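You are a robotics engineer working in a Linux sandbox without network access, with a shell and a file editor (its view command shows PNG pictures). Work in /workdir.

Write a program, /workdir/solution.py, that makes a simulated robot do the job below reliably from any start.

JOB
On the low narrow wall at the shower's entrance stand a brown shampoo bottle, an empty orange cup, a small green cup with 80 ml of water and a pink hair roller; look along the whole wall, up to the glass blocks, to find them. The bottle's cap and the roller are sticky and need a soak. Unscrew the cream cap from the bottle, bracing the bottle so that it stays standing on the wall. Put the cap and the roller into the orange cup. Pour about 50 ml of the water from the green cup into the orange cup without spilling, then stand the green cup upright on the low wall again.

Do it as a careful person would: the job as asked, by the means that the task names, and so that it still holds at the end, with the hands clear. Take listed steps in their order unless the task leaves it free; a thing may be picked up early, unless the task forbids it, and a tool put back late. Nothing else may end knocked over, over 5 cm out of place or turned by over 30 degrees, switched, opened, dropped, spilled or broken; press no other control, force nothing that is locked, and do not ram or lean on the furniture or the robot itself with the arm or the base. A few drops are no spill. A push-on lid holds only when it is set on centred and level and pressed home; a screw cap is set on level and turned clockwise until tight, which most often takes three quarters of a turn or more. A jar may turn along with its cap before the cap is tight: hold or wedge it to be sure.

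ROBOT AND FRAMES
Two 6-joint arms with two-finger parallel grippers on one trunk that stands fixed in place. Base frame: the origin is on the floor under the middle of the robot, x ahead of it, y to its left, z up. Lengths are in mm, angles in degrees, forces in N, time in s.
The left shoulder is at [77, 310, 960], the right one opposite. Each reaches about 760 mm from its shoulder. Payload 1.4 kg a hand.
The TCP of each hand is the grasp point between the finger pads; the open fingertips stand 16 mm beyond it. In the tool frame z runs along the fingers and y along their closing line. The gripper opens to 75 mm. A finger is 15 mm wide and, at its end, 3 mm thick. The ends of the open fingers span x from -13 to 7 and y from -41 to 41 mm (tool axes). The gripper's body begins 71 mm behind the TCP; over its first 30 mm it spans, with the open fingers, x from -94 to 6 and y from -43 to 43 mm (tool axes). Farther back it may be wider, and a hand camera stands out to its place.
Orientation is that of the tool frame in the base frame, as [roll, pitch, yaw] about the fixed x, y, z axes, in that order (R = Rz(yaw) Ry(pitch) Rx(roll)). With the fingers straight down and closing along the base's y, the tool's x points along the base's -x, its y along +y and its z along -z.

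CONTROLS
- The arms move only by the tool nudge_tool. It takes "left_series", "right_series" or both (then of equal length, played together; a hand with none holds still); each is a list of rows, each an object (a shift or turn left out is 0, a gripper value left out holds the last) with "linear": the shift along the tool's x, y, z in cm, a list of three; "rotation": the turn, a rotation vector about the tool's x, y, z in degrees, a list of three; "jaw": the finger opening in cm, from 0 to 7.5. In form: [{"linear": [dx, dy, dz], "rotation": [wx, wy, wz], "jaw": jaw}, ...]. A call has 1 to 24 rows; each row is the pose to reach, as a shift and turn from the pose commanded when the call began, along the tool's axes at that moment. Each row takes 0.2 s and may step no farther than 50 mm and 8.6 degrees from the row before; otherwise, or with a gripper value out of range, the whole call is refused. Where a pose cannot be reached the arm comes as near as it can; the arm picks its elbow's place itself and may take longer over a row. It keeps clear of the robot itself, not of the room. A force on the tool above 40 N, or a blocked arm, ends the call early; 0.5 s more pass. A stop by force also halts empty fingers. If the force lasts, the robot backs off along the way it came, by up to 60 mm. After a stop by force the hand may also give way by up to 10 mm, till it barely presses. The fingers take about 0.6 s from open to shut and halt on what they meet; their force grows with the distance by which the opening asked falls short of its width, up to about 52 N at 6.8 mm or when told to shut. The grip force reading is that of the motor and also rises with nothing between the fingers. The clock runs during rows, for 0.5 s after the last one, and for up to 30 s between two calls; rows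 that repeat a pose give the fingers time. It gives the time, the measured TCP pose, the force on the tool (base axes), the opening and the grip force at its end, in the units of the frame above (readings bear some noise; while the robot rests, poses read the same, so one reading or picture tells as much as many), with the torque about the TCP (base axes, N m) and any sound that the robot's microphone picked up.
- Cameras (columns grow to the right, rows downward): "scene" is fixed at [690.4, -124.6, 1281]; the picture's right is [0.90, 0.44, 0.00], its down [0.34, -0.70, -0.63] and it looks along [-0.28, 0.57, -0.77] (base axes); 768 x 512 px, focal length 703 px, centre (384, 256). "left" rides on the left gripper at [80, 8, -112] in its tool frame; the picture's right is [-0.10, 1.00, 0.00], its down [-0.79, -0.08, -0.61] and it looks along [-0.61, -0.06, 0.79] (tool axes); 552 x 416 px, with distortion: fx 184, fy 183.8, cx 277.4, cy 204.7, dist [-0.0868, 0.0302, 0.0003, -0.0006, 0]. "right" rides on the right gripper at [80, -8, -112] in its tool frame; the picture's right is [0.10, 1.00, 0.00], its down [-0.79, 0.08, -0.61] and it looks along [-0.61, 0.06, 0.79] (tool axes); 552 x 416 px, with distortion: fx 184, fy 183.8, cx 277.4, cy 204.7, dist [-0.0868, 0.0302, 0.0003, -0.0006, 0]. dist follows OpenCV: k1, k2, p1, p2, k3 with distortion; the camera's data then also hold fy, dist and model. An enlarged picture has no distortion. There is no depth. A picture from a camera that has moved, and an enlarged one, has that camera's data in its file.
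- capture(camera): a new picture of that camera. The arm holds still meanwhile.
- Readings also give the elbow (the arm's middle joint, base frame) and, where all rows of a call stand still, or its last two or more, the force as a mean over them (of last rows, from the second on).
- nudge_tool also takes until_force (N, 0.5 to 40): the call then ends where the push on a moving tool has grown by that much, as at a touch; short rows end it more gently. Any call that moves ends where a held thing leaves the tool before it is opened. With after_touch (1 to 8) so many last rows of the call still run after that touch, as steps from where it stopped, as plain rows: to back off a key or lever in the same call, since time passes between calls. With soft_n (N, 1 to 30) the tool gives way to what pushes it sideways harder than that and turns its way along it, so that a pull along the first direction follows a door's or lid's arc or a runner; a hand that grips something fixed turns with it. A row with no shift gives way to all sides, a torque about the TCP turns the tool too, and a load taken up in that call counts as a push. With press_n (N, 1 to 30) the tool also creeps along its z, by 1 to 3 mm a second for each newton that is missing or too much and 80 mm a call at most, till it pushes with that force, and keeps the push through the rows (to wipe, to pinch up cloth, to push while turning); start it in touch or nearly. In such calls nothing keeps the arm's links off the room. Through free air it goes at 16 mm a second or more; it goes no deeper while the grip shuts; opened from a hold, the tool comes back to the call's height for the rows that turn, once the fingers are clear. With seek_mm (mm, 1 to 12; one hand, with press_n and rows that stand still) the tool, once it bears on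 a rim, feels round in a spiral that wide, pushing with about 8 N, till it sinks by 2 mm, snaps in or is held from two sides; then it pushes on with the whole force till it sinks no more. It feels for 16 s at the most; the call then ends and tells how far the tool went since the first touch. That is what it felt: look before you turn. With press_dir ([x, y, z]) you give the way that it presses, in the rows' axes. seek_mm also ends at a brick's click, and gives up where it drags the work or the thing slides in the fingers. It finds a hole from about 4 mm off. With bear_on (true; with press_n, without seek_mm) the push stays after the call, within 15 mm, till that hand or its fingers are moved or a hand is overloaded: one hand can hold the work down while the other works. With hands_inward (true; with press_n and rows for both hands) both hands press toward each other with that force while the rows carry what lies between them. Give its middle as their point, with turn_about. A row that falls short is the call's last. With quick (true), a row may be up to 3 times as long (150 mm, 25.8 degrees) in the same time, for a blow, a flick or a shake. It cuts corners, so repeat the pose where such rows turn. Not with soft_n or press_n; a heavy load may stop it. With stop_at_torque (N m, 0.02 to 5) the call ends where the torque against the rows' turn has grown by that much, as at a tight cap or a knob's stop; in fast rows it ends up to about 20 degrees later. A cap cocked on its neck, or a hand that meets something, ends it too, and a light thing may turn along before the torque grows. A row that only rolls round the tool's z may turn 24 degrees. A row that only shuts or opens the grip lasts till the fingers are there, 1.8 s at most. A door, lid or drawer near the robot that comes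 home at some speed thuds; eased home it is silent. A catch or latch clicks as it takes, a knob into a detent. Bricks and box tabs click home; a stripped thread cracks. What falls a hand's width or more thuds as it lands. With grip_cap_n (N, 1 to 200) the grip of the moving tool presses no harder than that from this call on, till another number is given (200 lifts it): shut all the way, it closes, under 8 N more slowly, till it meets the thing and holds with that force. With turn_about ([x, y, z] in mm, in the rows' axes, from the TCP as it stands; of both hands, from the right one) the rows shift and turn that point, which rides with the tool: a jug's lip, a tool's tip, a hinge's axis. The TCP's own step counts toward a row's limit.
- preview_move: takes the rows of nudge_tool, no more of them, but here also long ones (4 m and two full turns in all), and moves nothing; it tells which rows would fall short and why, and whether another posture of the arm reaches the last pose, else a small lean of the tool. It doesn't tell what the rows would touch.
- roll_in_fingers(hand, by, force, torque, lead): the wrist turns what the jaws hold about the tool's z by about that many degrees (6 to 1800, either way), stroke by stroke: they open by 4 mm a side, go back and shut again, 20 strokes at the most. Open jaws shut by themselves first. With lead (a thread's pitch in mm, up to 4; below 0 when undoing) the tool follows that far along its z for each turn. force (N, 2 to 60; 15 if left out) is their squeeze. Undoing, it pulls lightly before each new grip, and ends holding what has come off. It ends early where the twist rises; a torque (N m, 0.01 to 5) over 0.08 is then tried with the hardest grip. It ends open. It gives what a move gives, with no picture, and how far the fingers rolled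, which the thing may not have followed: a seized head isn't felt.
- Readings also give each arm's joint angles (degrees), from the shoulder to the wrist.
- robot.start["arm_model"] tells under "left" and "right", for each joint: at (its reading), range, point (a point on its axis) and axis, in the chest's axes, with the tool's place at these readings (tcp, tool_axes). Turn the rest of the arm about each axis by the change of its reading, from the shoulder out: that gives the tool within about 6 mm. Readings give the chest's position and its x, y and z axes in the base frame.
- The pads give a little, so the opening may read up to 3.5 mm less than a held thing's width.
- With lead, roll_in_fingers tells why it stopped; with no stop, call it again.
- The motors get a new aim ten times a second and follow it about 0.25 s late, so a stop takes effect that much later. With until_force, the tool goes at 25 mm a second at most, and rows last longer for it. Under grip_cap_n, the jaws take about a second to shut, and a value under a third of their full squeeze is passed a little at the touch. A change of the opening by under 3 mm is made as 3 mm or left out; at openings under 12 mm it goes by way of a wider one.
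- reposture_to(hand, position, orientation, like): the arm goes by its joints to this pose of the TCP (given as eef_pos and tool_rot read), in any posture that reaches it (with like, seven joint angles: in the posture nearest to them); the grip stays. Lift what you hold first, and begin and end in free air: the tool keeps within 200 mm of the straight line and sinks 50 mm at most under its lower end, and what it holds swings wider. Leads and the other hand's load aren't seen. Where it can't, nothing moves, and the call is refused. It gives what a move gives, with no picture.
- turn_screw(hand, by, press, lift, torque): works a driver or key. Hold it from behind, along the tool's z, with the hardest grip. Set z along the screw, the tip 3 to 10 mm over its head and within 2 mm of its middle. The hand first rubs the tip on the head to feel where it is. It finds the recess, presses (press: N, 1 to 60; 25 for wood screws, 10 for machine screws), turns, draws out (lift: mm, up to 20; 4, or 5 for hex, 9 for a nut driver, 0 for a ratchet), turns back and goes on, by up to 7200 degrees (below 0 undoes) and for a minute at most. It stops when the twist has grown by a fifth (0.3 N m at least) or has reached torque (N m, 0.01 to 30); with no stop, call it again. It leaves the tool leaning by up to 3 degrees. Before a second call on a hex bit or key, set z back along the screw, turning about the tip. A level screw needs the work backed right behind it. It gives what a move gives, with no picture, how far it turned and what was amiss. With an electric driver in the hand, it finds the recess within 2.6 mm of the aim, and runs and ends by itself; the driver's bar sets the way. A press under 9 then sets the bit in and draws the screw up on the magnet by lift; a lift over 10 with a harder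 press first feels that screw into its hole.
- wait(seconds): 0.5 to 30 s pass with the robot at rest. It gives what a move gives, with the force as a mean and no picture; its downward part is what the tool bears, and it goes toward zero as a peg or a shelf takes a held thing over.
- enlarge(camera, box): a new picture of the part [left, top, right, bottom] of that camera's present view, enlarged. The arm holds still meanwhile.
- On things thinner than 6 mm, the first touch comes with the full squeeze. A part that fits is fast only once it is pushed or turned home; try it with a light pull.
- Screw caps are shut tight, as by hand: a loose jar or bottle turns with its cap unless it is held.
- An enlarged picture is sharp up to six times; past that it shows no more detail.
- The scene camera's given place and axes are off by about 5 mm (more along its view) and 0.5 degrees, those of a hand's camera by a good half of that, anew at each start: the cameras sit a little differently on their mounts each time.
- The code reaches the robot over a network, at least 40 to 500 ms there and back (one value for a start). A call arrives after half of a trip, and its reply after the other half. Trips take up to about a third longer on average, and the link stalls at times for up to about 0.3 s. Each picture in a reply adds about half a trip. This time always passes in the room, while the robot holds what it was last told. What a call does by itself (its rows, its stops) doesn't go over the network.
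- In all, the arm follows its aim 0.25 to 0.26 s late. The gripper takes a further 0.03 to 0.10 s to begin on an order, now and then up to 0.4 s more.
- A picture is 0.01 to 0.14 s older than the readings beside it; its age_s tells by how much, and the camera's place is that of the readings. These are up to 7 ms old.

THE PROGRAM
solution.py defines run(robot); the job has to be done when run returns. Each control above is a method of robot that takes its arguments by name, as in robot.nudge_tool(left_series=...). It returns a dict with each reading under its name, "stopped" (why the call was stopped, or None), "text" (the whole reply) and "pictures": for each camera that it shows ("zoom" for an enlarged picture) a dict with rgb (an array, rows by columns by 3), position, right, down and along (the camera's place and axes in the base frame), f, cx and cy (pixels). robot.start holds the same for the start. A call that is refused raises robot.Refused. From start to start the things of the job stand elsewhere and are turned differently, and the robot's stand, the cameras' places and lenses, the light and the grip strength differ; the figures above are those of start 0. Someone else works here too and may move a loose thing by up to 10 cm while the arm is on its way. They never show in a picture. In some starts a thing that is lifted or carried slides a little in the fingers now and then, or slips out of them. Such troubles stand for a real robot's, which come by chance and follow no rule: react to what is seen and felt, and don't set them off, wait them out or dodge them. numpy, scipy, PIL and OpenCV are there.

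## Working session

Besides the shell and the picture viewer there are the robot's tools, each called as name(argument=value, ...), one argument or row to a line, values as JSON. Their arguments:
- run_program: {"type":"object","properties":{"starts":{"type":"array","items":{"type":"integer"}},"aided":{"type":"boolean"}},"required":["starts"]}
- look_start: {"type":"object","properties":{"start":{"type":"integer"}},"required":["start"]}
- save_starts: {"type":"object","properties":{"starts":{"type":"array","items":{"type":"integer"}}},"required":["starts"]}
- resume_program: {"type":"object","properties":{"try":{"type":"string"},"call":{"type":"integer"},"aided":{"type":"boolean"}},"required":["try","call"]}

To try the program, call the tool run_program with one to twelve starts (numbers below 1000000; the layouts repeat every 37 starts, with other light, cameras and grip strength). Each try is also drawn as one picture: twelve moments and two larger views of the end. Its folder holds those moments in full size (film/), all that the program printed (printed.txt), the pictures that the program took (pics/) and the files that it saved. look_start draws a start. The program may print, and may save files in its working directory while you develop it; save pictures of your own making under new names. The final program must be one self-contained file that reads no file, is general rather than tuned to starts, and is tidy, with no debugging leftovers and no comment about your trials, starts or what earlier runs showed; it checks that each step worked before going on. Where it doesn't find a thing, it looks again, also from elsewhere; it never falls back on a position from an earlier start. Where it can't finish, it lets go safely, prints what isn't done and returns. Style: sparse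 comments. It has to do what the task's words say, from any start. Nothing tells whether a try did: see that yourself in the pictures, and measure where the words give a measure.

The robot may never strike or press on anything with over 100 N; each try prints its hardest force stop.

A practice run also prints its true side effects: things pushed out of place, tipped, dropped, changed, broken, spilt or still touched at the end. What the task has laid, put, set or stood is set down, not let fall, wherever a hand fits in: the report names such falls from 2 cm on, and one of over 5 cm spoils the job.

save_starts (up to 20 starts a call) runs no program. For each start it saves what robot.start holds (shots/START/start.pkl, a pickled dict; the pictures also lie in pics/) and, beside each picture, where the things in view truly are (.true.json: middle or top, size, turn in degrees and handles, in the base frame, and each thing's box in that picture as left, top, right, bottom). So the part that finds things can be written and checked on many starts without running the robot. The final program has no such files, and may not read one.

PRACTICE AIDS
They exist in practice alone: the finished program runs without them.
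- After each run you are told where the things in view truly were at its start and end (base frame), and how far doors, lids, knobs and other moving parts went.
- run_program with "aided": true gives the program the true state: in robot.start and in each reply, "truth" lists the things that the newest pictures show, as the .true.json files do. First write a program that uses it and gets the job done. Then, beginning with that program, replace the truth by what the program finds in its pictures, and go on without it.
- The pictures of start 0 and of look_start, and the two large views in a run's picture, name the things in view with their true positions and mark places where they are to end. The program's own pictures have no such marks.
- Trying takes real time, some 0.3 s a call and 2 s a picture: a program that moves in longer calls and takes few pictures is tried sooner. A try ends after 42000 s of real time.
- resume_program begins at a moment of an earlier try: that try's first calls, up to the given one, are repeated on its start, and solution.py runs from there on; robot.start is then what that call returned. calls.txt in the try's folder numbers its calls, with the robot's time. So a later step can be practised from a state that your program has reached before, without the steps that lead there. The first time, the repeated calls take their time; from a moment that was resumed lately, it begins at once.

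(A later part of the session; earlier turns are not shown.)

```bash
cd /workdir/dev && wc -l *.py && cat mk.sh && cat geo.py kin.py
```

```text
   328 arm.py
    61 base.py
    30 e1.py
    21 e2.py
    32 e3.py
    66 e4.py
    45 e5.py
    24 e6.py
    26 e7.py
     9 e8.py
   133 fit.py
    70 geo.py
   292 job.py
   134 kin.py
    16 mock.py
     9 pic.py
   339 plan.py
   107 room.py
    40 shapefit.py
    54 spy.py
    14 t33.py
    28 t_all.py
     7 t_br.py
    36 t_dbg.py
    16 t_find.py
    39 t_flex.py
    32 t_flex2.py
    28 t_hand.py
    15 t_k.py
    15 t_lay.py
    17 t_mock1.py
    10 t_reach.py
    11 t_reach2.py
    11 t_rect.py
    23 t_self.py
    16 t_self2.py
    19 t_tip.py
    29 t_tip2.py
    24 t_wall.py
    25 t_wall2.py
    54 v0.py
   218 vis.py
  2523 total
#!/bin/bash
cd /workdir/dev; cat geo.py vis.py fit.py kin.py room.py arm.py plan.py job.py "$@" > ../solution.py; python3 -m py_compile ../solution.py
import collections
import contextlib
import functools
import itertools

import cv2
import numpy as np
from scipy.spatial import ConvexHull, cKDTree
from scipy.spatial.transform import Rotation

UP = np.array([0.0, 0.0, 1.0])


class Trouble(Exception):
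    """A step that could not be done."""


@contextlib.contextmanager
def supposing(subject, **values):
    before = {name: getattr(subject, name) for name in values}
    vars(subject).update(values)
    try:
        yield
    finally:
        vars(subject).update(before)


def unit(v):
    v = np.asarray(v, float)
    return v / np.linalg.norm(v, axis=-1, keepdims=True)


def turn(vector):
    return cv2.Rodrigues(np.radians(np.asarray(vector, float)))[0]


def turn_of(R):
    return Rotation.from_matrix(R).as_rotvec(degrees=True)


def upright(columns):
    u, _, vt = np.linalg.svd(np.column_stack(columns))
    return u @ vt


def bearing(v):
    return np.degrees(np.arctan2(v[1], v[0]))


def wrap(angle, period=360.0):
    return (angle + period / 2) % period - period / 2


def grid(*axes):
    return np.stack(np.meshgrid(*axes, indexing="ij"), -1).reshape(-1, len(axes)).astype(float)


def ramp(x, low, high):
    return np.clip((x - low) / (high - low), 0, 1)




def corner(*excess):
    """Signed distance to a solid from the distances to its faces."""
    return np.sqrt(sum(np.maximum(e, 0) ** 2 for e in excess)) + np.minimum(functools.reduce(np.maximum, excess), 0)


def box_distance(X, low, high):
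    return corner(*(np.maximum(low[i] - X[..., i], X[..., i] - high[i]) for i in range(3)))
def hand_solids(opening):
    """Convex pieces of the hand in its tool frame."""
    block = lambda x, y, z: grid(x, y, z)
    solids = [block((-94, 6.5), (-43, 43), (-86, -62)), block((-94, -72), (-12, 12), (-107, -86)),
              lathe((-192, 29), (-86, 29)) + [-44.5, 0, 0]]
    for side in (1, -1):
        for profile in ([(6.5, 16, 3), (-6.5, 16, 3), (6.5, -10, 7), (-29, -10, 7)],
                        [(6.5, -10, 7), (-29, -10, 7), (6.5, -50, 22), (-68, -50, 22)],
                        [(6.5, -50, 22), (-58, -40, 18), (-94, -52, 22), (-94, -70, 22), (6.5, -70, 22)]):
            solids.append(np.array([(x, side * (opening / 2 + k * thick), z)
                                    for x, z, thick in profile for k in (0, 1)]))
    return solids


def finger_outlines(opening):
    """The fingers as the hand's camera sees them; a level is (z, far x, inner y, outer y)."""
    levels = (16, -6.5, 0.03, 1.82), (-12, -31, 0.48, 6.95), (-40, -58, 1.5, 18.7)
    return [("dark", np.array([(x, side * (opening / 2 + y), z) for z, far, *ys in pair for x in (6.5, far) for y in ys]))
            for side in (1, -1) for pair in itertools.pairwise(levels)]


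@functools.lru_cache
def hand_points(opening):
    """Points strewn over the hand's surface, with its camera."""
    points = []
    for solid in hand_solids(opening) + [grid((68, 100), (-19, 19), (-134, -101)), grid((-15, 70), (-12, 12), (-124, -114))]:
        hull = ConvexHull(solid)
        for corners in solid[hull.simplices]:
            n = int(np.linalg.norm(corners - np.roll(corners, 1, 0), axis=1).max() / 8) + 1
            points += [np.array([i, j, n - i - j]) @ corners / n for i in range(n + 1) for j in range(n + 1 - i)]
    points = np.array(points)
    cell = np.where(points[:, 2:] > -30, 5, 13)
    order = np.argsort(-np.linalg.norm(points - [-25, 0, -60], axis=1))
    return points[order][np.unique(np.c_[np.floor(points / cell), cell][order], axis=0, return_index=True)[1]]


class Chain:
    """Closed-form kinematics. The angles are heading, shoulder, elbow, wrist pitch, wrist swing and roll."""

    def __init__(self, model, chest):
        at, point = model["at"], np.array(model["point"]) + chest
        axes = np.array(model["tool_axes"])
        self.base = np.r_[point[0, :2], point[1, 2]]
        self.lead = np.linalg.norm(point[1] - self.base)
        self.upper = np.linalg.norm(point[3] - point[1])
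        fore = point[4] - point[3]
        self.fore = np.linalg.norm(fore)
        self.crook = at[1] + at[3] - np.degrees(np.arccos(fore[2] / self.fore))
        swing_axis = np.array(model["axis"][5])
        wrist = point[5] + swing_axis * ((point[4] - point[5]) @ swing_axis)
        self.wrist = np.linalg.norm(wrist - point[4])
        self.tool = axes @ (np.array(model["tcp"]) + chest - wrist) * [1, 0, 1]
        span = np.array(model["range"])
        self.low = np.r_[-110, span[1, 0], self.crook + 12, span[4, 0], span[5, 0] - 90, span[6, 0]]
        self.high = np.r_[110, span[1, 1], span[3, 1], span[4, 1], span[5, 1] - 90, span[6, 1]]

    @staticmethod
    def plane(heading):
        ahead = np.stack([np.cos(heading), np.sin(heading), 0 * heading], -1)
        return ahead, np.cross(UP, ahead), lambda a: ahead * np.sin(a)[..., None] + UP * np.cos(a)[..., None]

    def forward(self, q):
        """Tool position and axes, and the joints' places and axes."""
        heading, shoulder, elbow, pitch, swing, roll = np.moveaxis(np.radians(q), -1, 0)
        ahead, left, along = self.plane(heading)
        S = self.base + self.lead * ahead
        E = S + self.upper * along(shoulder)
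        K = E + self.fore * along(shoulder + elbow - np.radians(self.crook))
        d, n = along(shoulder + elbow + pitch), along(shoulder + elbow + pitch + np.pi / 2)
        W = K + self.wrist * d
        z = d * np.cos(swing)[..., None] + left * np.sin(swing)[..., None]
        x = n * np.cos(roll)[..., None] + np.cross(z, n) * np.sin(roll)[..., None]
        R = np.stack([x, np.cross(z, x), z], -1)
        places = np.stack([self.base + 0 * S, S, E, K, W, W], -2)
        return W + R @ self.tool, R, places, np.stack([UP + 0 * S, left, left, left, n, z], -2)

    def inverse(self, p, R):
        W = p - R @ self.tool - self.base
        heading = np.arctan2(W[..., 1], W[..., 0])
        ahead, left, along = self.plane(heading)
        x, z = R[..., 0], R[..., 2]
        dot = lambda a, b: (a * b).sum(-1)
        swing = np.arcsin(np.clip(dot(z, left), -1, 1))
        tilt = np.pi + np.arctan2(-dot(z, ahead), -z[..., 2])
        n = along(tilt + np.pi / 2)
        roll = np.arctan2(dot(x, np.cross(z, n)), dot(x, n))
        K = W - self.wrist * along(tilt) - self.lead * ahead
        cosine = (dot(K, K) - self.upper ** 2 - self.fore ** 2) / (2 * self.upper * self.fore)
        bend = np.arccos(np.clip(cosine, -1, 1))
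        shoulder = np.arctan2(dot(K, ahead), K[..., 2]) - np.arctan2(
            self.fore * np.sin(bend), self.upper + self.fore * np.cos(bend))
        elbow = bend + np.radians(self.crook)
        return np.degrees(np.stack([heading, shoulder, elbow, tilt - shoulder - elbow, swing, roll], -1))

    def leeway(self, q):
        """By how many degrees the angles keep inside their ranges."""
        return np.minimum(q - self.low, self.high - q).min(-1)

    def torques(self, q, load):
        """What gravity asks of each joint (N m) with that load (kg) in the fingers."""
        p, R, places, axes = self.forward(q)
        E, K, W = (places[..., i, :] for i in (2, 3, 4))
        masses = ((p, load, 6), (p + R @ [-40, 0, -115], 1.0, 6), (W, 0.4, 4), (K, 0.5, 3), ((E + K) / 2, 0.5, 3),
                  (E, 1.2, 2))
        levers = np.cross(axes, UP)
        return sum(9.81e-3 * mass * ((X[..., None, :] - places) * levers).sum(-1) * (np.arange(6) < joints)
                   for X, mass, joints in masses)

    def links(self, q):
        """Centres and radii of balls that fill the arm's links."""
        _, _, places, axes = self.forward(q)
        S, E, K, W = (places[..., i, :] for i in (1, 2, 3, 4))
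        back = axes[..., 4, :]
        knee = E - 60 * np.cross(axes[..., 1, :], unit(K - E))
        balls = [(S + k * (E - S), 30) for k in np.linspace(0.2, 0.9, 8)] + [(E, 40), (knee, 40)]
        balls += [(knee + k * (K - knee), 32) for k in np.linspace(0.15, 0.85, 6)]
        balls += [(K, 42), (K - 40 * back, 32), ((K + W) / 2 - 45 * back, 32), (W - 45 * back, 35)]
        return np.stack([b[0] for b in balls], -2), np.array([b[1] for b in balls], float)


def aim(heading, pitch, roll=0.0):
    """Tool axes with the fingers pointing toward heading, pitch degrees below level, the camera underneath."""
    angles = np.stack(np.broadcast_arrays(heading, 90.0 + np.asarray(pitch), roll), -1)
    return Rotation.from_euler("ZYZ", angles.reshape(-1, 3), degrees=True).as_matrix().reshape(
        angles.shape[:-1] + (3, 3))




def surface(thing):
    """Points over the outside of a thing."""
    rings = [points.reshape(-1, 32, 3)[:, ::2] for _, points in thing.solids()]
    return np.vstack([np.linspace(a, b, int(np.linalg.norm(b[0] - a[0]) / 12) + 2).reshape(-1, 3)
                      for ring in rings for a, b in itertools.pairwise(ring)])
```

```bash
cd /workdir/dev && cat arm.py
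```

```text
WHOLE_PICTURE = [0, 0, 552, 416]
TABLE = ((-75, -422, 797), (160, 422, 857))
FRICTION = np.array([0.2, 0.7, 0.3, 0.3, 0.3, 0.25])
SOFTNESS = np.array([0.72, 0.72, 0.72, 5.5, 5.5, 5.5])

# What sets an arm off its readings: joint offsets, sag per N m, the shoulder's shift and its tilt.
FLAWS = np.r_[np.zeros(6), 0, 0.04, 0.04, 0.48, 1.3, 0, np.zeros(3), 0, -0.97, 0]
SPREAD = np.r_[2.4, 0.9, 0.9, 2.5, 1.3, 1.4, 0, 0.05, 0.05, 0.1, 0.5, 0, 12, 7, 3, 0.25, 0.3, 0]
DRIFT = np.r_[0, 0, 0, 0.12, 0.12, 0.12, np.zeros(6), 0.6, 0.6, 0.6, np.zeros(3)]
USUAL_TORQUES = np.array([0, 11, 3, 0.5, 0, 0])


def difference(pose, other):
    return np.r_[pose[0] - other[0], turn_of(pose[1] @ other[1].T)]


def chained(stops):
    return np.vstack([np.linspace(a, b, int(np.abs(b - a).max() / 1.5) + 2) for a, b in itertools.pairwise(stops)])


def explore(start, goal, free, low, high):
    """A path of angles, found by growing random trees from both ends till they meet; or None."""
    chance, trees = np.random.default_rng(0), ([[start]], [[goal]])
    for trial in range(250):
        target = np.clip(start + chance.random() * (goal - start) + chance.normal(size=6) * 35, low, high)
        branches = []
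        for tree in trees[::1 if trial % 2 else -1]:
            branch = min(tree, key=lambda stops: np.abs(stops[-1] - target).sum())
            path = chained([branch[-1], target])
            steps = np.argmin(np.r_[free(path), False])
            target = path[max(steps - 1, 0)]
            branches.append(branch + [target])
            if steps > 2:
                tree.append(branches[-1])
        if steps == len(path):
            first, second = branches[::1 if trial % 2 else -1]
            stops = list(chained(first + second[-2::-1])[:-1]) + [goal]
            for _ in range(40):
                i, j = sorted(chance.integers(len(stops), size=2))
                cut = chained([stops[i], stops[j]])
                if j > i + 2 and free(cut).all():
                    stops[i:j + 1] = cut
            return np.array(stops)
    return None


class Arm:
    """An arm that learns from its camera where it truly is. q are its angles as read; poses are true ones."""

    def __init__(self, robot, room, side):
        self.robot, self.room, self.side = robot, room, side
        self.chain = Chain(robot.start["arm_model"][side], np.array(robot.start["chest position"]))
        self.flaws, self.doubt = FLAWS.copy(), np.diag(SPREAD ** 2)
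        self.mount, self.droop, self.slack = np.zeros(3), np.zeros(6), 0.0
        self.held, self.held_match, self.load, self.mount_match, self.parked = None, None, 0.0, 0.6, False
        self.read(robot.start)
        self.order = self.chain.forward(self.q)[:2]
        room.arms.append(self)

    def read(self, reply):
        R = Rotation.from_euler("xyz", reply[self.side + "_tool_rot"], degrees=True).as_matrix()
        self.q = self.chain.inverse(np.array(reply[self.side + "_eef_pos"]), R)
        self.opening = reply[self.side + "_opening"]
        self.force = np.array(reply[self.side + "_contact_force"])
        return reply

    def bend(self, q, flaws):
        return flaws[:6] + flaws[6:12] * (self.chain.torques(q, self.load) - USUAL_TORQUES) - self.slack * np.eye(6)[0]

    def place(self, q=None, flaws=None):
        q, flaws = self.q if q is None else q, self.flaws if flaws is None else flaws
        p, R = self.chain.forward(q + self.bend(q, flaws))[:2]
        tilt = turn(flaws[15:])
        return (p - self.chain.base) @ tilt.T + self.chain.base + flaws[12:15], tilt @ R

    def solve(self, p, R):
        tilt = turn(self.flaws[15:])
        q = self.chain.inverse((p - self.chain.base - self.flaws[12:15]) @ tilt + self.chain.base, tilt.T @ R)
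        return q - self.bend(q - self.bend(q, self.flaws), self.flaws)

    def slopes(self, pose_of):
        pose = pose_of(self.flaws)
        return np.column_stack([difference(pose_of(self.flaws + step), pose) * 100 for step in np.eye(len(FLAWS)) / 100])

    def vagueness(self):
        """How far the hand may be from where it is thought to be (mm)."""
        A = self.slopes(lambda flaws: self.place(flaws=flaws))[:3]
        return np.sqrt(np.trace(A @ self.doubt @ A.T))

    def learn(self, pose_of, seen, noise):
        before = self.flaws
        for _ in range(3):
            A = self.slopes(pose_of)
            gain = self.doubt @ A.T @ np.linalg.inv(A @ self.doubt @ A.T + noise)
            self.flaws = before + gain @ (difference(seen, pose_of(self.flaws)) + A @ (self.flaws - before))
        self.doubt = self.doubt - gain @ A @ self.doubt

    def picture(self, box=WHOLE_PICTURE):
        """The hand camera's view, placed in the tool frame."""
        view = View(self.robot.enlarge(camera=self.side, box=box)["pictures"]["zoom"])
        p, R = self.chain.forward(self.q)[:2]
        view.p, view.R = (view.p - p) @ R + self.mount, R.T @ view.R
        return view

    def calibrate(self):
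        """Find how the camera sits on its mount from where the open fingertips show."""
        view = self.picture([180, 130, 375, 277])
        view.paint(view.free, grid((-94, 6.5), (-70, 70), (-90, -37)), 0)
        fingers = Thing("fingers", np.zeros(3), parts=finger_outlines(self.opening))
        (match,), _ = fit(view, [fingers], [[4, 4, 4, 0, 0, 0]], reaches=(8, 6, 4, 3, 2, 2))
        if match.share > self.mount_match:
            self.mount, self.mount_match = self.mount - fingers.p, match.share

    def check_held(self, view):
        """See how the held thing lies in the fingers, and mask it."""
        thing = self.held.copy()
        (self.held_match,), _ = fit(view, [thing], [[8, 2, 8, 3, 8, 3]], reaches=(10, 6, 4, 3, 2, 2))
        if sound(self.held_match):
            self.held = thing
        for _, solid in self.held.solids():
            view.paint(view.free, solid, 0, 5)

    def look(self):
        """Correct the arm's model and the things' places by a picture; returns it and the things' matches."""
        view, room = self.picture(), self.room
        for solid in hand_solids(self.opening):
            view.paint(view.free, solid, 0, 5)
        if self.held:
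            self.check_held(view)
        offset, axes = view.p, view.R

        def camera(flaws):
            p, R = self.place(flaws=flaws)
            return p + R @ offset, R @ axes

        def settle_view():
            view.p, view.R = camera(self.flaws)
            A = self.slopes(camera)
            return A @ self.doubt @ A.T

        self.doubt = self.doubt + np.diag(DRIFT ** 2)
        spread = settle_view()
        room.mask(view, [arm for arm in room.arms if arm is not self])
        lines = view.align(room.R, (4, 2, 1, 0.6, 0.4) if np.trace(spread[3:, 3:]) > 1 else (1, 0.6, 0.4))
        noise = np.eye(6) * 1e6
        noise[3:, 3:] = np.linalg.inv(lines + 0.1 * np.eye(3)) + 0.02 * np.eye(3)
        self.learn(camera, (view.p, view.R), noise)
        spread = settle_view()

        things = [thing.copy() for thing in room.things.values()]
        reach = np.sqrt(np.trace(spread[:3, :3]))
        if reach > 4:
            shifts = grid(*[np.linspace(-2.2 * reach, 2.2 * reach, 13)] * 3)
            score = sum(resemblance(view, thing.name, thing.p - shifts) for thing in things)
            view.p = view.p + shifts[np.argmax(score - 0.01 * (shifts ** 2).sum(1) / reach ** 2)]
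        for reaches in (12, 8, 5, 3, 2), (3, 2, 2):
            if things:
                matches, noise = fit(view, things, [standing(thing, 2) for thing in things], room.things.values(),
                                     4 * spread, reaches)
                things = [thing for thing, match in zip(things, matches) if sound(match)]
        if things:
            self.learn(camera, (view.p, view.R), noise)
        settle_view()
        matches = {}
        for name, known in room.things.items():
            thing = known.copy()
            (matches[name],), _ = fit(view, [thing], [standing(thing, 2)], room.things.values(), reaches=(5, 3, 2, 2))
            if sound(matches[name]) and matches[name].hits > 30:
                room.things[name] = thing
        return view, matches

    def cloud(self, q, opening=None, thin=1):
        """Centres and radii of balls that make up the hand, what it holds, and the links."""
        points = hand_points(5 * round((self.opening if opening is None else opening) / 5))[::thin]
        if self.held:
            points = np.vstack([points, surface(self.held)[::thin]])
        p, R = self.place(q)
        centres, radii = self.chain.links(q + self.bend(q, self.flaws))
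        centres = (centres - self.chain.base) @ turn(self.flaws[15:]).T + self.chain.base + self.flaws[12:15]
        hand = points @ np.swapaxes(R, -1, -2) + p[..., None, :]
        return np.concatenate([hand, centres], -2), np.r_[np.zeros(len(points)), radii]

    def ease(self, q):
        """By how much the angles keep off the joints' ends (degrees) and the robot's own table (about as many)."""
        centres, radii = self.chain.links(q)
        p, R = self.chain.forward(q)[:2]
        hand = hand_points(75)[::12] @ np.swapaxes(R, -1, -2) + p[..., None, :]
        table = np.minimum((box_distance(centres, *TABLE) - radii).min(-1), box_distance(hand, *TABLE).min(-1) - 8)
        return np.minimum(self.chain.leeway(q), (table - 12) / 3)

    def clearance(self, q, opening=None, thin=1, **spare):
        X, radii = self.cloud(q, opening, thin)
        gaps = self.room.distance(X, spare)
        for arm in self.room.arms:
            if arm is not self:
                gaps = np.minimum(gaps, arm.distance(X, radii))
        return (gaps - radii).min(-1)

    def distance(self, X, reach):
        centres, radii = self.cloud(self.q)
        links = radii > 0
        hand = cKDTree(centres[~links]).query(X, distance_upper_bound=50 + reach.max())[0] - 3
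        return np.minimum(hand, cKDTree(centres[links]).query(X, distance_upper_bound=150)[0] - 42)

    def nudge(self, rows, **options):
        reply = self.robot.nudge_tool(**{self.side + "_series": rows}, **options)
        for arm in self.room.arms:
            arm.read(reply)
        self.parked = False
        return reply

    def send(self, goals, **options):
        """One call through the goals, with the orders leading each joint by what its friction takes."""
        gap = self.chain.inverse(*self.order) - self.q
        lead = np.clip(gap - self.droop, -FRICTION, FRICTION)
        self.droop, orders = gap - lead, []
        for step, goal in zip(np.diff(np.vstack([self.q, goals]), axis=0), goals):
            lead = np.clip(lead + 10 * step, -FRICTION, FRICTION)
            self.slack = np.clip(self.slack + step[0], -0.15, 0.15)
            orders.append(goal + lead + self.droop)
        (p0, R0), (places, turns) = self.order, self.chain.forward(np.array(orders))[:2]
        rows = [{"linear": ((p - p0) @ R0 / 10).tolist(), "rotation": turn_of(R0.T @ R).tolist()}
                for p, R in zip(places, turns)]
        reply = self.nudge(rows, **options)
        self.order = places[-1], turns[-1]
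        if reply["stopped"]:
            self.order, self.droop = self.chain.forward(self.q)[:2], np.zeros(6)
            raise Trouble(f"the {self.side} arm was stopped: {reply['stopped']}")

    def follow(self, path, pace):
        """Run along a path of angles, by at most pace mm a row, starting and ending softly."""
        p, R = self.chain.forward(path)[:2]
        turns = np.linalg.norm(turn_of(R[1:] @ R[:-1].transpose(0, 2, 1)), axis=1)
        run = np.r_[0, np.cumsum(np.maximum(np.linalg.norm(np.diff(p, axis=0), axis=1), 5 * turns) / pace + 1e-6)]
        calls = int(run[-1] / 14) + 1
        t = np.linspace(0, 1, int(1.5 * run[-1] / calls) + 4)[1:]
        for k in range(calls):
            at = (k + t * t * (3 - 2 * t)) * run[-1] / calls
            self.send(np.column_stack([np.interp(at, run, angles) for angles in path.T]))

    def straight(self, start, end, long_way=False):
        """Angles along the straight way between two poses."""
        twist = difference(end, start)
        if long_way:
            twist[3:] *= 1 - 360 / max(np.linalg.norm(twist[3:]), 1)
        t = np.linspace(0, 1, int(max(np.linalg.norm(twist[:3]), 3 * np.linalg.norm(twist[3:])) / 10) + 3)[:, None]
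        return self.solve(start[0] + t * twist[:3],
                          Rotation.from_rotvec(t * twist[3:], degrees=True).as_matrix() @ start[1])

    def sweep(self, places, turns, pace):
        self.follow(np.vstack([self.q, self.solve(places, turns)[1:]]), pace)

    def upright_at(self, foot, R):
        """The tool pose near R that has the held thing upright, with its foot there."""
        R = turn(np.degrees(np.cross(R @ self.held.R[:, 2], UP))) @ R
        return foot - R @ self.held.p, R

    def line(self, p, R, pace=10, within=None):
        """Go straight to a pose, and correct what is left till it is within so many mm."""
        self.follow(self.straight(self.place(), (p, R)), pace)
        for _ in range(4 if within else 0):
            miss = difference((p, R), self.place())
            if np.linalg.norm(miss[:3]) < within and np.linalg.norm(miss[3:]) < within:
                break
            self.send(np.tile(self.solve(p, R), (2, 1)))

    def rise(self, height, **options):
        p, R = self.place()
        self.line(p + height * UP, R, **options)

    def give(self, force):
        """By how much the soft joints give to a downward force (N) on the hand."""
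        return SOFTNESS * (self.chain.torques(self.q, force / 9.81) - self.chain.torques(self.q, 0))

    def strain(self, angles):
        self.send(self.q + np.linspace(0.125, 1, 8)[:, None] * angles)

    def keeps_upright(self):
        return self.held is not None and self.held.name not in ("cap", "roller")

    def ways(self, goal):
        """Plain paths to the goal: direct, or up, across and down. What the hand holds stays upright."""
        start, end = self.place(), self.place(goal)
        for inward, rise in itertools.product((0, 25, 50), (None, 0, 20, 45, 80, 130)):
            stops = [] if rise is None else [
                (np.r_[p[:2], max(start[0][2], end[0][2]) + rise] + inward * self.room.R[:, 1], R) for p, R in (start, end)]
            legs = list(itertools.pairwise([start, *stops, end]))
            if not self.keeps_upright():
                yield chained([self.q, *(self.solve(*stop) for stop in stops), goal])
            for long_way in (False, True) if self.keeps_upright() else ():
                yield np.vstack([self.straight(a, b, long_way and i == len(legs) // 2) for i, (a, b) in enumerate(legs)])

    def route(self, goal):
        ends = np.array([self.q, goal])
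        near, eased = self.clearance(ends, thin=2), min(1, self.ease(ends).min() - 1)

        def free(path, margin):
            apart = np.abs(path[:, None] - ends).max(-1)
            good = self.ease(path) > eased
            if good.any():
                wanted = np.minimum(margin, (near - 3 + 0.6 * apart[good]).min(1))
                good[good] = self.clearance(path[good], thin=2) > wanted
            return good

        for margin in np.array([18, 8]) + self.vagueness():
            for path in self.ways(goal):
                if np.abs(np.diff(path, axis=0)).max() < 15 and all(free(path[k::4], margin).all() for k in (2, 0)):
                    return path
            if not self.keeps_upright():
                path = explore(self.q, goal, lambda q: free(q, margin), self.chain.low, self.chain.high)
                if path is not None:
                    return path
        return None

    def travel(self, goal, pace=28):
        path = self.route(goal)
        if path is None:
            raise Trouble(f"no clear way for the {self.side} arm")
        if not self.held:
            self.droop = np.zeros(6)
        self.follow(path, pace)
        self.doubt = self.doubt + np.diag(DRIFT ** 2) * min(4, np.abs(path[-1] - path[0]).sum() / 40)

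    def jaw(self, opening, force=200):
        self.nudge([{"jaw": opening / 10}] * 3, grip_cap_n=force)
        return self.opening
```

```bash
cd /workdir/dev && cat job.py e8.py spy.py
```

```text
PRESS, PULL, THREAD = 4.5, 4.0, 3.0


class Moved(Trouble):
    """Something is no longer where the plan had it."""


class Job:
    def __init__(self, robot):
        self.robot, self.room = robot, Room(robot)
        self.arms = self.left, self.right = [Arm(robot, self.room, side) for side in ("left", "right")]
        self.homes, self.full = {}, None

    def other(self, arm):
        return self.right if arm is self.left else self.left

    def go_to_best(self, arm, goals, marks):
        for k in np.argsort(-marks)[:6]:
            if arm.route(goals[k]) is not None:
                arm.travel(goals[k])
                return k
        raise Trouble(f"no clear way for the {arm.side} arm")

    def park(self, arm):
        """Take an arm away from the wall and out of the scene camera's sight of it."""
        if arm.parked:
            return
        outward = 1 if arm is self.left else -1
        headings, reach, height, pitch, roll = grid(
            outward * np.arange(-50, 41, 15), (170, 220, 270), (880, 950, 1020), (90, 60), (-60, 0, 60)).T
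        p = np.c_[arm.chain.base[:2] + reach[:, None] * aim(headings, 0)[:, :2, 2], height]
        goals = arm.solve(p, aim(headings, pitch, roll))
        goals = goals[(arm.ease(goals) > 4) & (self.room.local(p)[:, 0] < WALL_END - 60)]
        X, radii = arm.cloud(goals, thin=6)
        wall = self.room.spot(*grid(np.arange(-250, 250, 30), [0], (0, 100, 190)).T)
        sight = cKDTree(np.linspace(wall, self.room.eye.p, 30).reshape(-1, 3)).query(X)[0] - radii
        work = box_distance(self.room.local(X), (-330, -110, 0), (WALL_END, 110, 420)) - radii
        marks = (3 * np.minimum(arm.clearance(goals, thin=4), 60) + np.minimum(sight.min(1), 60)
                 + np.minimum(work.min(1), 80) - np.abs(goals - arm.q).sum(1) / 20)
        self.go_to_best(arm, goals, marks)
        arm.parked = True

    def view_from_above(self, arm, u, unlike=()):
        """Bring the hand's camera over that part of the wall, in a posture unlike the given ones."""
        target = self.room.spot(u, 0, 60)
        along, across, height, heading, pitch, roll = grid(
            (-60, 0, 60), (0, 50), (250, 290), (-40, -20, 0, 20, 40), (50, 70, 90), (-50, 0, 50)).T
        R = aim(bearing(target - arm.chain.base) + heading, pitch, roll)
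        p = self.room.spot(u + along, across, height)
        goals = arm.solve(p, R)
        sight = unit(target - p - R @ [80, 0, -112])[:, None] @ R @ [-0.2, 0, 0.98]
        good = (arm.ease(goals) > 6) & (sight[:, 0] > 0.85)
        goals, sight = goals[good], sight[good, 0]
        marks = np.minimum(arm.clearance(goals, thin=4) - 2 * arm.vagueness(), 30) + 100 * sight
        for q in unlike:
            marks += np.minimum(np.abs(goals - q).sum(1), 150) / 8
        self.go_to_best(arm, goals, marks)

    def get_bearings(self, arm):
        """Let an arm find out how it sits, by looking at the things from a few postures."""
        places = sorted((self.room.local(thing.p)[0] for thing in self.room.things.values()),
                        key=lambda u: np.linalg.norm(self.room.spot(u) - arm.chain.base))
        postures = []
        for u in np.resize(np.minimum(places[:2], 60), 4):
            self.view_from_above(arm, u, postures)
            postures.append(arm.q)
            arm.calibrate()
            matches = arm.look()[1]
            if len(postures) > 1 and sum(map(sound, matches.values())) > 1:
                return
        raise Trouble(f"the {arm.side} hand's camera does not make out the things")

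    def watch(self):
        seen, moved = self.room.survey(list(self.room.things))
        if moved:
            raise Moved(f"moved: {', '.join(moved)}")
        return seen

    def stand_off(self, arm, p, R, height=205):
        """Angles for waiting over a pose, if may be with the whole hand above the tallest thing."""
        goals = arm.solve(p + np.arange(0, 200, 15)[:, None] * UP, np.tile(R, (14, 1, 1)))
        goals = goals[:max(1, np.argmin(np.r_[arm.ease(goals) > 1, False]))]
        lowest = self.room.local(arm.cloud(goals, thin=4)[0])[..., 2].min(1)
        return goals[np.argmax(np.minimum(lowest, height) + 3 * np.minimum(arm.clearance(goals, thin=2), 25))]

    def reach(self, arm, name, offset, R, opening, steepen=0.0):
        """Bring the open fingers round a thing, with their grasp point at that offset from its foot."""
        planned = self.room.things[name].p
        goal = lambda back: backed(self.room.things[name].p + offset, R, back, steepen)
        arm.jaw(opening)
        arm.travel(self.stand_off(arm, *goal(55)))
        self.watch()
        arm.look()
        arm.travel(arm.solve(*goal(55)), pace=18)
        self.watch()
        for back in 55, 25, 0:
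            arm.line(*goal(back), within=1.5 if back else 1)
            view, matches = arm.look()
            if np.linalg.norm(self.room.things[name].p - planned) > 9 or (
                    not sound(matches[name]) and matches[name].total > 40 and name not in self.watch()):
                raise Moved(f"the {name} is not where it was")
        arm.line(*goal(0), within=1)

    def pick(self, name, grasp):
        arm, grip, heading, pitch = grasp
        self.park(self.other(arm))
        self.reach(arm, name, grip.height * UP, aim(heading, pitch), grip.opening)
        if abs(arm.jaw(0, grip.force) - grip.width + 1) > 5:
            raise Trouble(f"the fingers did not close on the {name} as they should")
        arm.held, arm.load = self.room.things.pop(name).into(*arm.place()), grip.mass
        arm.held.p[1] = 0
        self.room.sighted.pop(name, None)
        arm.rise(HOVER, pace=3, within=1.5)
        arm.look()

    def let_go(self, arm, opening):
        arm.jaw(opening)
        arm.held, arm.load, arm.droop = None, 0.0, np.zeros(6)

    def set_down(self, arm, foot, R, opening):
        """Stand the held thing on the wall from just above, and draw the hand back."""
        for _ in range(2):
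            arm.look()
            arm.line(*arm.upright_at(foot + HOVER * UP, R), pace=8, within=1.5)
        arm.line(*arm.upright_at(foot - 2 * UP, R), pace=3)
        thing = arm.held.out_of(*arm.place())
        self.room.things[thing.name] = Thing(thing.name, np.r_[thing.p[:2], WALL_HEIGHT],
                                             turn(bearing(thing.R[:, 0]) * UP), thing.parts)
        self.let_go(arm, opening)
        arm.line(*backed(*arm.place(), 55))
        matches = arm.look()[1]
        if thing.name not in self.room.survey([thing.name])[0] and not sound(matches[thing.name]):
            raise Moved(f"the {thing.name} does not show where it was set down")

    def shift(self, shifts):
        for _, grasp, goal, yaw, lift, turn_at in shifts:
            arm = grasp.arm
            self.pick(goal.name, grasp)
            if lift > HOVER:
                arm.rise(lift - HOVER)
            way = (goal.p - arm.held.out_of(*arm.place()).p) * [1, 1, 0]
            arm.sweep(*shift_poses(arm.place(), way, yaw, turn_at), pace=10)
            self.set_down(arm, goal.p, aim(grasp.heading + yaw, grasp.pitch), grasp.grip.opening)

    def start(self):
        if not self.room.locate_wall():
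            raise Trouble("the wall is not in sight")
        self.room.survey(STANDING)
        for arm in self.right, self.left:
            arm.calibrate()
            arm.look()
            self.park(arm)
        self.room.things, self.room.sighted = {}, {}
        self.room.survey(STANDING)
        for arm in self.right, self.left:
            self.park(self.other(arm))
            self.get_bearings(arm)
        self.homes = {name: self.room.things[name] for name in ("bottle", "orange")}

    def brace(self, holder, stance):
        bottle = self.room.things["bottle"]
        p, R = brace_pose(bottle, *stance)
        self.park(self.other(holder))
        self.reach(holder, "bottle", p - bottle.p, R, 62, STEEPEN)
        if not 30 < holder.jaw(0, 30) < 47:
            raise Trouble("the fingers did not close on the bottle's flat sides")
        holder.strain(holder.give(PRESS))

    def comes_away(self, turner, holder):
        """Try the cap with a light pull."""
        height = lambda: turner.place()[0][2] - holder.place()[0][2]
        low, pull = height(), turner.give(-PULL)
        free_rise = turner.place(turner.q + pull)[0][2] - turner.place()[0][2]
        turner.strain(pull)
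        print('   pull',free_rise,height()-low,turner.opening,self.robot.T('bottle'),self.robot.T('cap'))
        if height() - low < max(0.45 * free_rise, 1.5):
            turner.strain(-pull)
            return False
        low = height()
        turner.rise(10, pace=3)
        print('   pull2',height()-low,turner.opening,self.robot.T('bottle'),self.robot.T('cap'))
        if height() - low < 6:
            turner.rise(-10, pace=3)
            turner.strain(-pull)
            return False
        return True

    def unscrew(self, turner, holder):
        """Turn the cap stroke by stroke till it comes away."""
        sweep, pitch, first = plan_stroke(turner, self.room.things["bottle"], 0.5)
        if sweep < 20:
            raise Trouble("there is no room to turn the cap")
        self.reach(turner, "bottle", CAP_GRIP * UP, aim(first, pitch), 44)
        bottle, level = self.room.things["bottle"], turner.place()[0][2]
        for _ in range(1100 // sweep):
            if abs(turner.jaw(0, 40) - 30) > 4:
                raise Trouble("the fingers did not close on the cap")
            cap = Thing("cap", turner.place()[0] - (CAP_GRIP - CAP_FOOT) * UP).into(*turner.place())
            for part in np.array_split(np.arange(sweep // 5), sweep // 55 + 1):
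                turner.sweep(*shift_poses(turner.place(), len(part) * THREAD / 72 * UP, 5 * len(part), (0, 1)), pace=20)
            print('   stroke',turner.place()[0],turner.force,self.robot.T('bottle'),self.robot.T('cap'))
            if self.comes_away(turner, holder):
                turner.held, bottle.parts = cap, bottle.parts[:1]
                return
            self.let_go(turner, 42)
            level += THREAD * sweep / 360
            p = np.r_[turner.place()[0][:2], level]
            turner.sweep(np.tile(p, (13, 1)), aim(first + np.linspace(sweep, 0, 13), pitch), pace=25)
            turner.line(p, aim(first, pitch), within=1.2)
        raise Trouble("the cap does not come off")

    def open_bottle(self):
        for enough in 4, 0.3, 0.3:
            shifts, holder, stance = plan_opening(self.room, self.homes, enough)
            if not shifts:
                break
            self.shift(shifts)
        turner = self.other(holder)
        self.brace(holder, stance)
        self.unscrew(turner, holder)
        turner.travel(self.stand_off(turner, *turner.place(), 270), pace=15)
        turner.look()
        holder.strain(holder.give(-PRESS))
        self.let_go(holder, 62)
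        holder.line(*backed(*holder.place(), 55, STEEPEN))

    def put_in(self, arm, floor, pitches):
        """Lower what the hand holds into the orange cup, as deep as the fingers fit, and let it go."""
        self.park(self.other(arm))
        self.watch()
        cup = self.room.things["orange"]
        plans = plan_dip(arm, floor, pitches)
        goals = np.array([arm.solve(p + rise * UP, R) for _, p, R, rise in plans]).reshape(-1, 6)
        marks = np.array([plan[0] for plan in plans]) - np.abs(goals - arm.q).sum(1) / 100
        _, p, R, rise = plans[self.go_to_best(arm, goals, marks)]
        self.watch()
        for k in 1, 0.5, 0:
            arm.look()
            arm.line(p + self.room.things["orange"].p - cup.p + k * rise * UP, R, pace=8, within=1)
        print('   dip',arm.held.out_of(*arm.place()).p,self.robot.T(arm.held.name))
        self.let_go(arm, arm.opening + 6)
        arm.rise(rise)
        arm.look()

    def soak_cap(self):
        arm = next(arm for arm in self.arms if arm.held)
        self.put_in(arm, 2, range(50, 120, 10))

    def soak_roller(self):
        shifts, grasp = plan_access(self.room, self.homes, "roller", lambda least: plan_drop(self.room, "roller", 24, least))
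        self.shift(shifts)
        self.pick("roller", grasp)
        self.put_in(grasp.arm, 24, [grasp.pitch])

    def put_back(self, name):
        if astray(self.room.things[name], self.homes[name]):
            self.shift(plan_return(self.room, self.homes, name))

    def measure(self):
        for arm in self.arms:
            self.park(arm)
        self.room.scene(self.room.frame(self.room.things["green"].p + grid((-36, 36), (-36, 36), (0, 62))))
        return 80

    def pour(self):
        self.full = self.measure()
        flow, tilt = tilt_to_keep(self.full), tilt_to_keep(self.full - 50)
        shifts, (grasp, heading, way) = plan_access(self.room, self.homes, "green", lambda least: plan_pour(self.room, flow, tilt, least))
        self.shift(shifts)
        arm, place = grasp.arm, self.room.things["green"].p
        self.pick("green", grasp)

        def poses(*tilts):
            R = arm.upright_at(place, aim(heading, grasp.pitch))[1]
            return pour_poses(arm.held, self.room.things["orange"], R, aim(heading + way, 0)[:, 2], np.linspace(*tilts, 12), flow)

        arm.travel(arm.solve(*poses(0, 0))[0], pace=12)
        self.watch()
        for a, b, pace in (0, flow - 8, 10), (flow - 8, tilt - 8, 3), (tilt - 8, tilt, 2):
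            arm.look()
            arm.sweep(*poses(a, b), pace=pace)
            self.room.scene(self.room.frame(self.room.things["orange"].p + grid((-70, 70), (-70, 70), (40, 170))))
            print('   pour',b,self.robot.T('green'))
        self.robot.wait(seconds=3)
        arm.look()
        arm.sweep(*poses(tilt, 0), pace=10)
        R = aim(grasp.heading, grasp.pitch)
        arm.travel(arm.solve(*arm.upright_at(place + 20 * UP, R)), pace=12)
        self.set_down(arm, place, R, grasp.grip.opening)
        self.measure()
G=lambda g:f'{g.arm.side[0]}{g.grip.width}/{g.heading:.0f}/{g.pitch:.0f}'
trace(Job,'pick',lambda s,o,n,g:f'{n} {G(g)} {SPY.T(n)}')
trace(Job,'set_down',lambda s,o,*a:' '.join(str(SPY.T(n)) for n in s.room.things))
trace(Job,'brace',lambda s,o,h,st:f'{np.round(st)} {SPY.T("bottle")}')
@spied
def run(robot):
    job=Job(robot); job.start(); job.open_bottle(); job.soak_cap(); job.put_back('bottle'); job.soak_roller(); job.pour(); job.put_back('orange'); job.put_back('bottle')
    for a in job.arms: job.park(a)
    print('DONE')


import pickle, time, traceback, sys
np.set_printoptions(precision=1, suppress=True, linewidth=200)
NM={'green':'dosing cup','roller':'heated roller','orange':'rinsing cup','bottle':'shampoo bottle','cap':'shampoo bottle cap'}
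class Spy:
    def __init__(s,robot):
        s.r=robot; s.start=robot.start; s.Refused=robot.Refused; s.log=[]; s.truth={}; s.note(robot.start); s.t=0
    def note(s,o):
        for t in o.get('truth',[]) or []: s.truth[t['name']]=t
        if 't' in o: s.t=o['t']
    def __getattr__(s,name):
        def call(**kw):
            o=getattr(s.r,name)(**kw); s.note(o)
            e=dict(o)
            if e.get('pictures'): e['pictures']={k:{**p,'rgb':cv2.imencode('.png',p['rgb'])[1]} for k,p in e['pictures'].items()}
            s.log.append((name,kw,e))
            if o.get('stopped') or 'short' in o.get('text','') and name!='preview_move' or 'sound' in o.get('text','') or 'heard' in o.get('text',''): print('  !!',len(s.log),name,o.get('stopped'),[l for l in o['text'].split('\n') if 'short' in l or 'sound' in l or 'heard' in l])
            return o
        return call
    def T(s,k):
        t=s.truth.get(NM[k]); return t and f"{k}{[int(x) for x in t['centre']]} y{t['yaw']:.0f} t{t['tilt']}"+''.join(f' {a}={b}' for a,b in t.items() if a not in('name','centre','size','yaw','tilt','foot_top_z'))
    def save(s): pickle.dump((s.start,s.log),open('log.pkl','wb')); pickle.dump(VIEWS,open('views.pkl','wb'))
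def trace(cls,name,show):
    f=getattr(cls,name)
    def g(self,*a,**k):
        t=time.process_time(); o=f(self,*a,**k); print(f'[{len(SPY.log)} {SPY.t:.0f}s cpu{time.process_time()-t:.1f}] {getattr(self,"side","")[:1]} {name}',show(self,o,*a,**k)); return o
    setattr(cls,name,g)
def _look(self,o):
    return (f'held {self.held_match.share:.2f}/{self.held_match.hits} {self.held.p} {self.held.R[:,2]*57.3} ' if self.held else '')+' '.join(f'{k[0]}{m.share:.2f}/{m.hits}' for k,m in o[1].items())+f' vague {self.vagueness():.1f}'
def overlay(self,view):
    VIEWS.append((len(SPY.log),view.p,view.R,np.packbits(view.free>0.5),[(t.name,t.p,t.R,len(t.parts)) for t in list(self.room.things.values())+([self.held.out_of(*self.place())] if self.held else [])]))
VIEWS=[]
_l=Arm.look
def look(self):
    a=self.place(); b={k:t.p for k,t in self.room.things.items()}; o=_l(self)
    overlay(self,o[0]); print(f'[{len(SPY.log)} {SPY.t:.0f}s] {self.side[0]} look',_look(self,o),'jump',difference(self.place(),a),'things',' '.join(f'{np.linalg.norm(t.p-b[k]):.1f}' for k,t in self.room.things.items())); return o
Arm.look=look
import builtins
_OUT=open('trace.txt','w')
def print(*a,**k): builtins.print(*a,file=_OUT,flush=True)
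trace(Arm,'calibrate',lambda s,o:(s.mount,round(s.mount_match,2)))
trace(Arm,'travel',lambda s,o,goal,**k:f'q {goal.round()} err {np.round(s.q-goal,2).tolist()}')
trace(Arm,'line',lambda s,o,p,R,**k:f'{p} miss {difference(s.place(),(p,R))} F {s.force}')
trace(Arm,'jaw',lambda s,o,*a:f'{a} {o}')
trace(Room,'survey',lambda s,o,names:f'unseen {set(names)-o[0] or ""} moved {o[1] or ""}')
def spied(body):
    def run(robot):
        global SPY
        SPY=Spy(robot)
        try: body(SPY)
        except Exception: print(traceback.format_exc()); builtins.print(traceback.format_exc()[-500:])
        finally: SPY.save()
    return run
```

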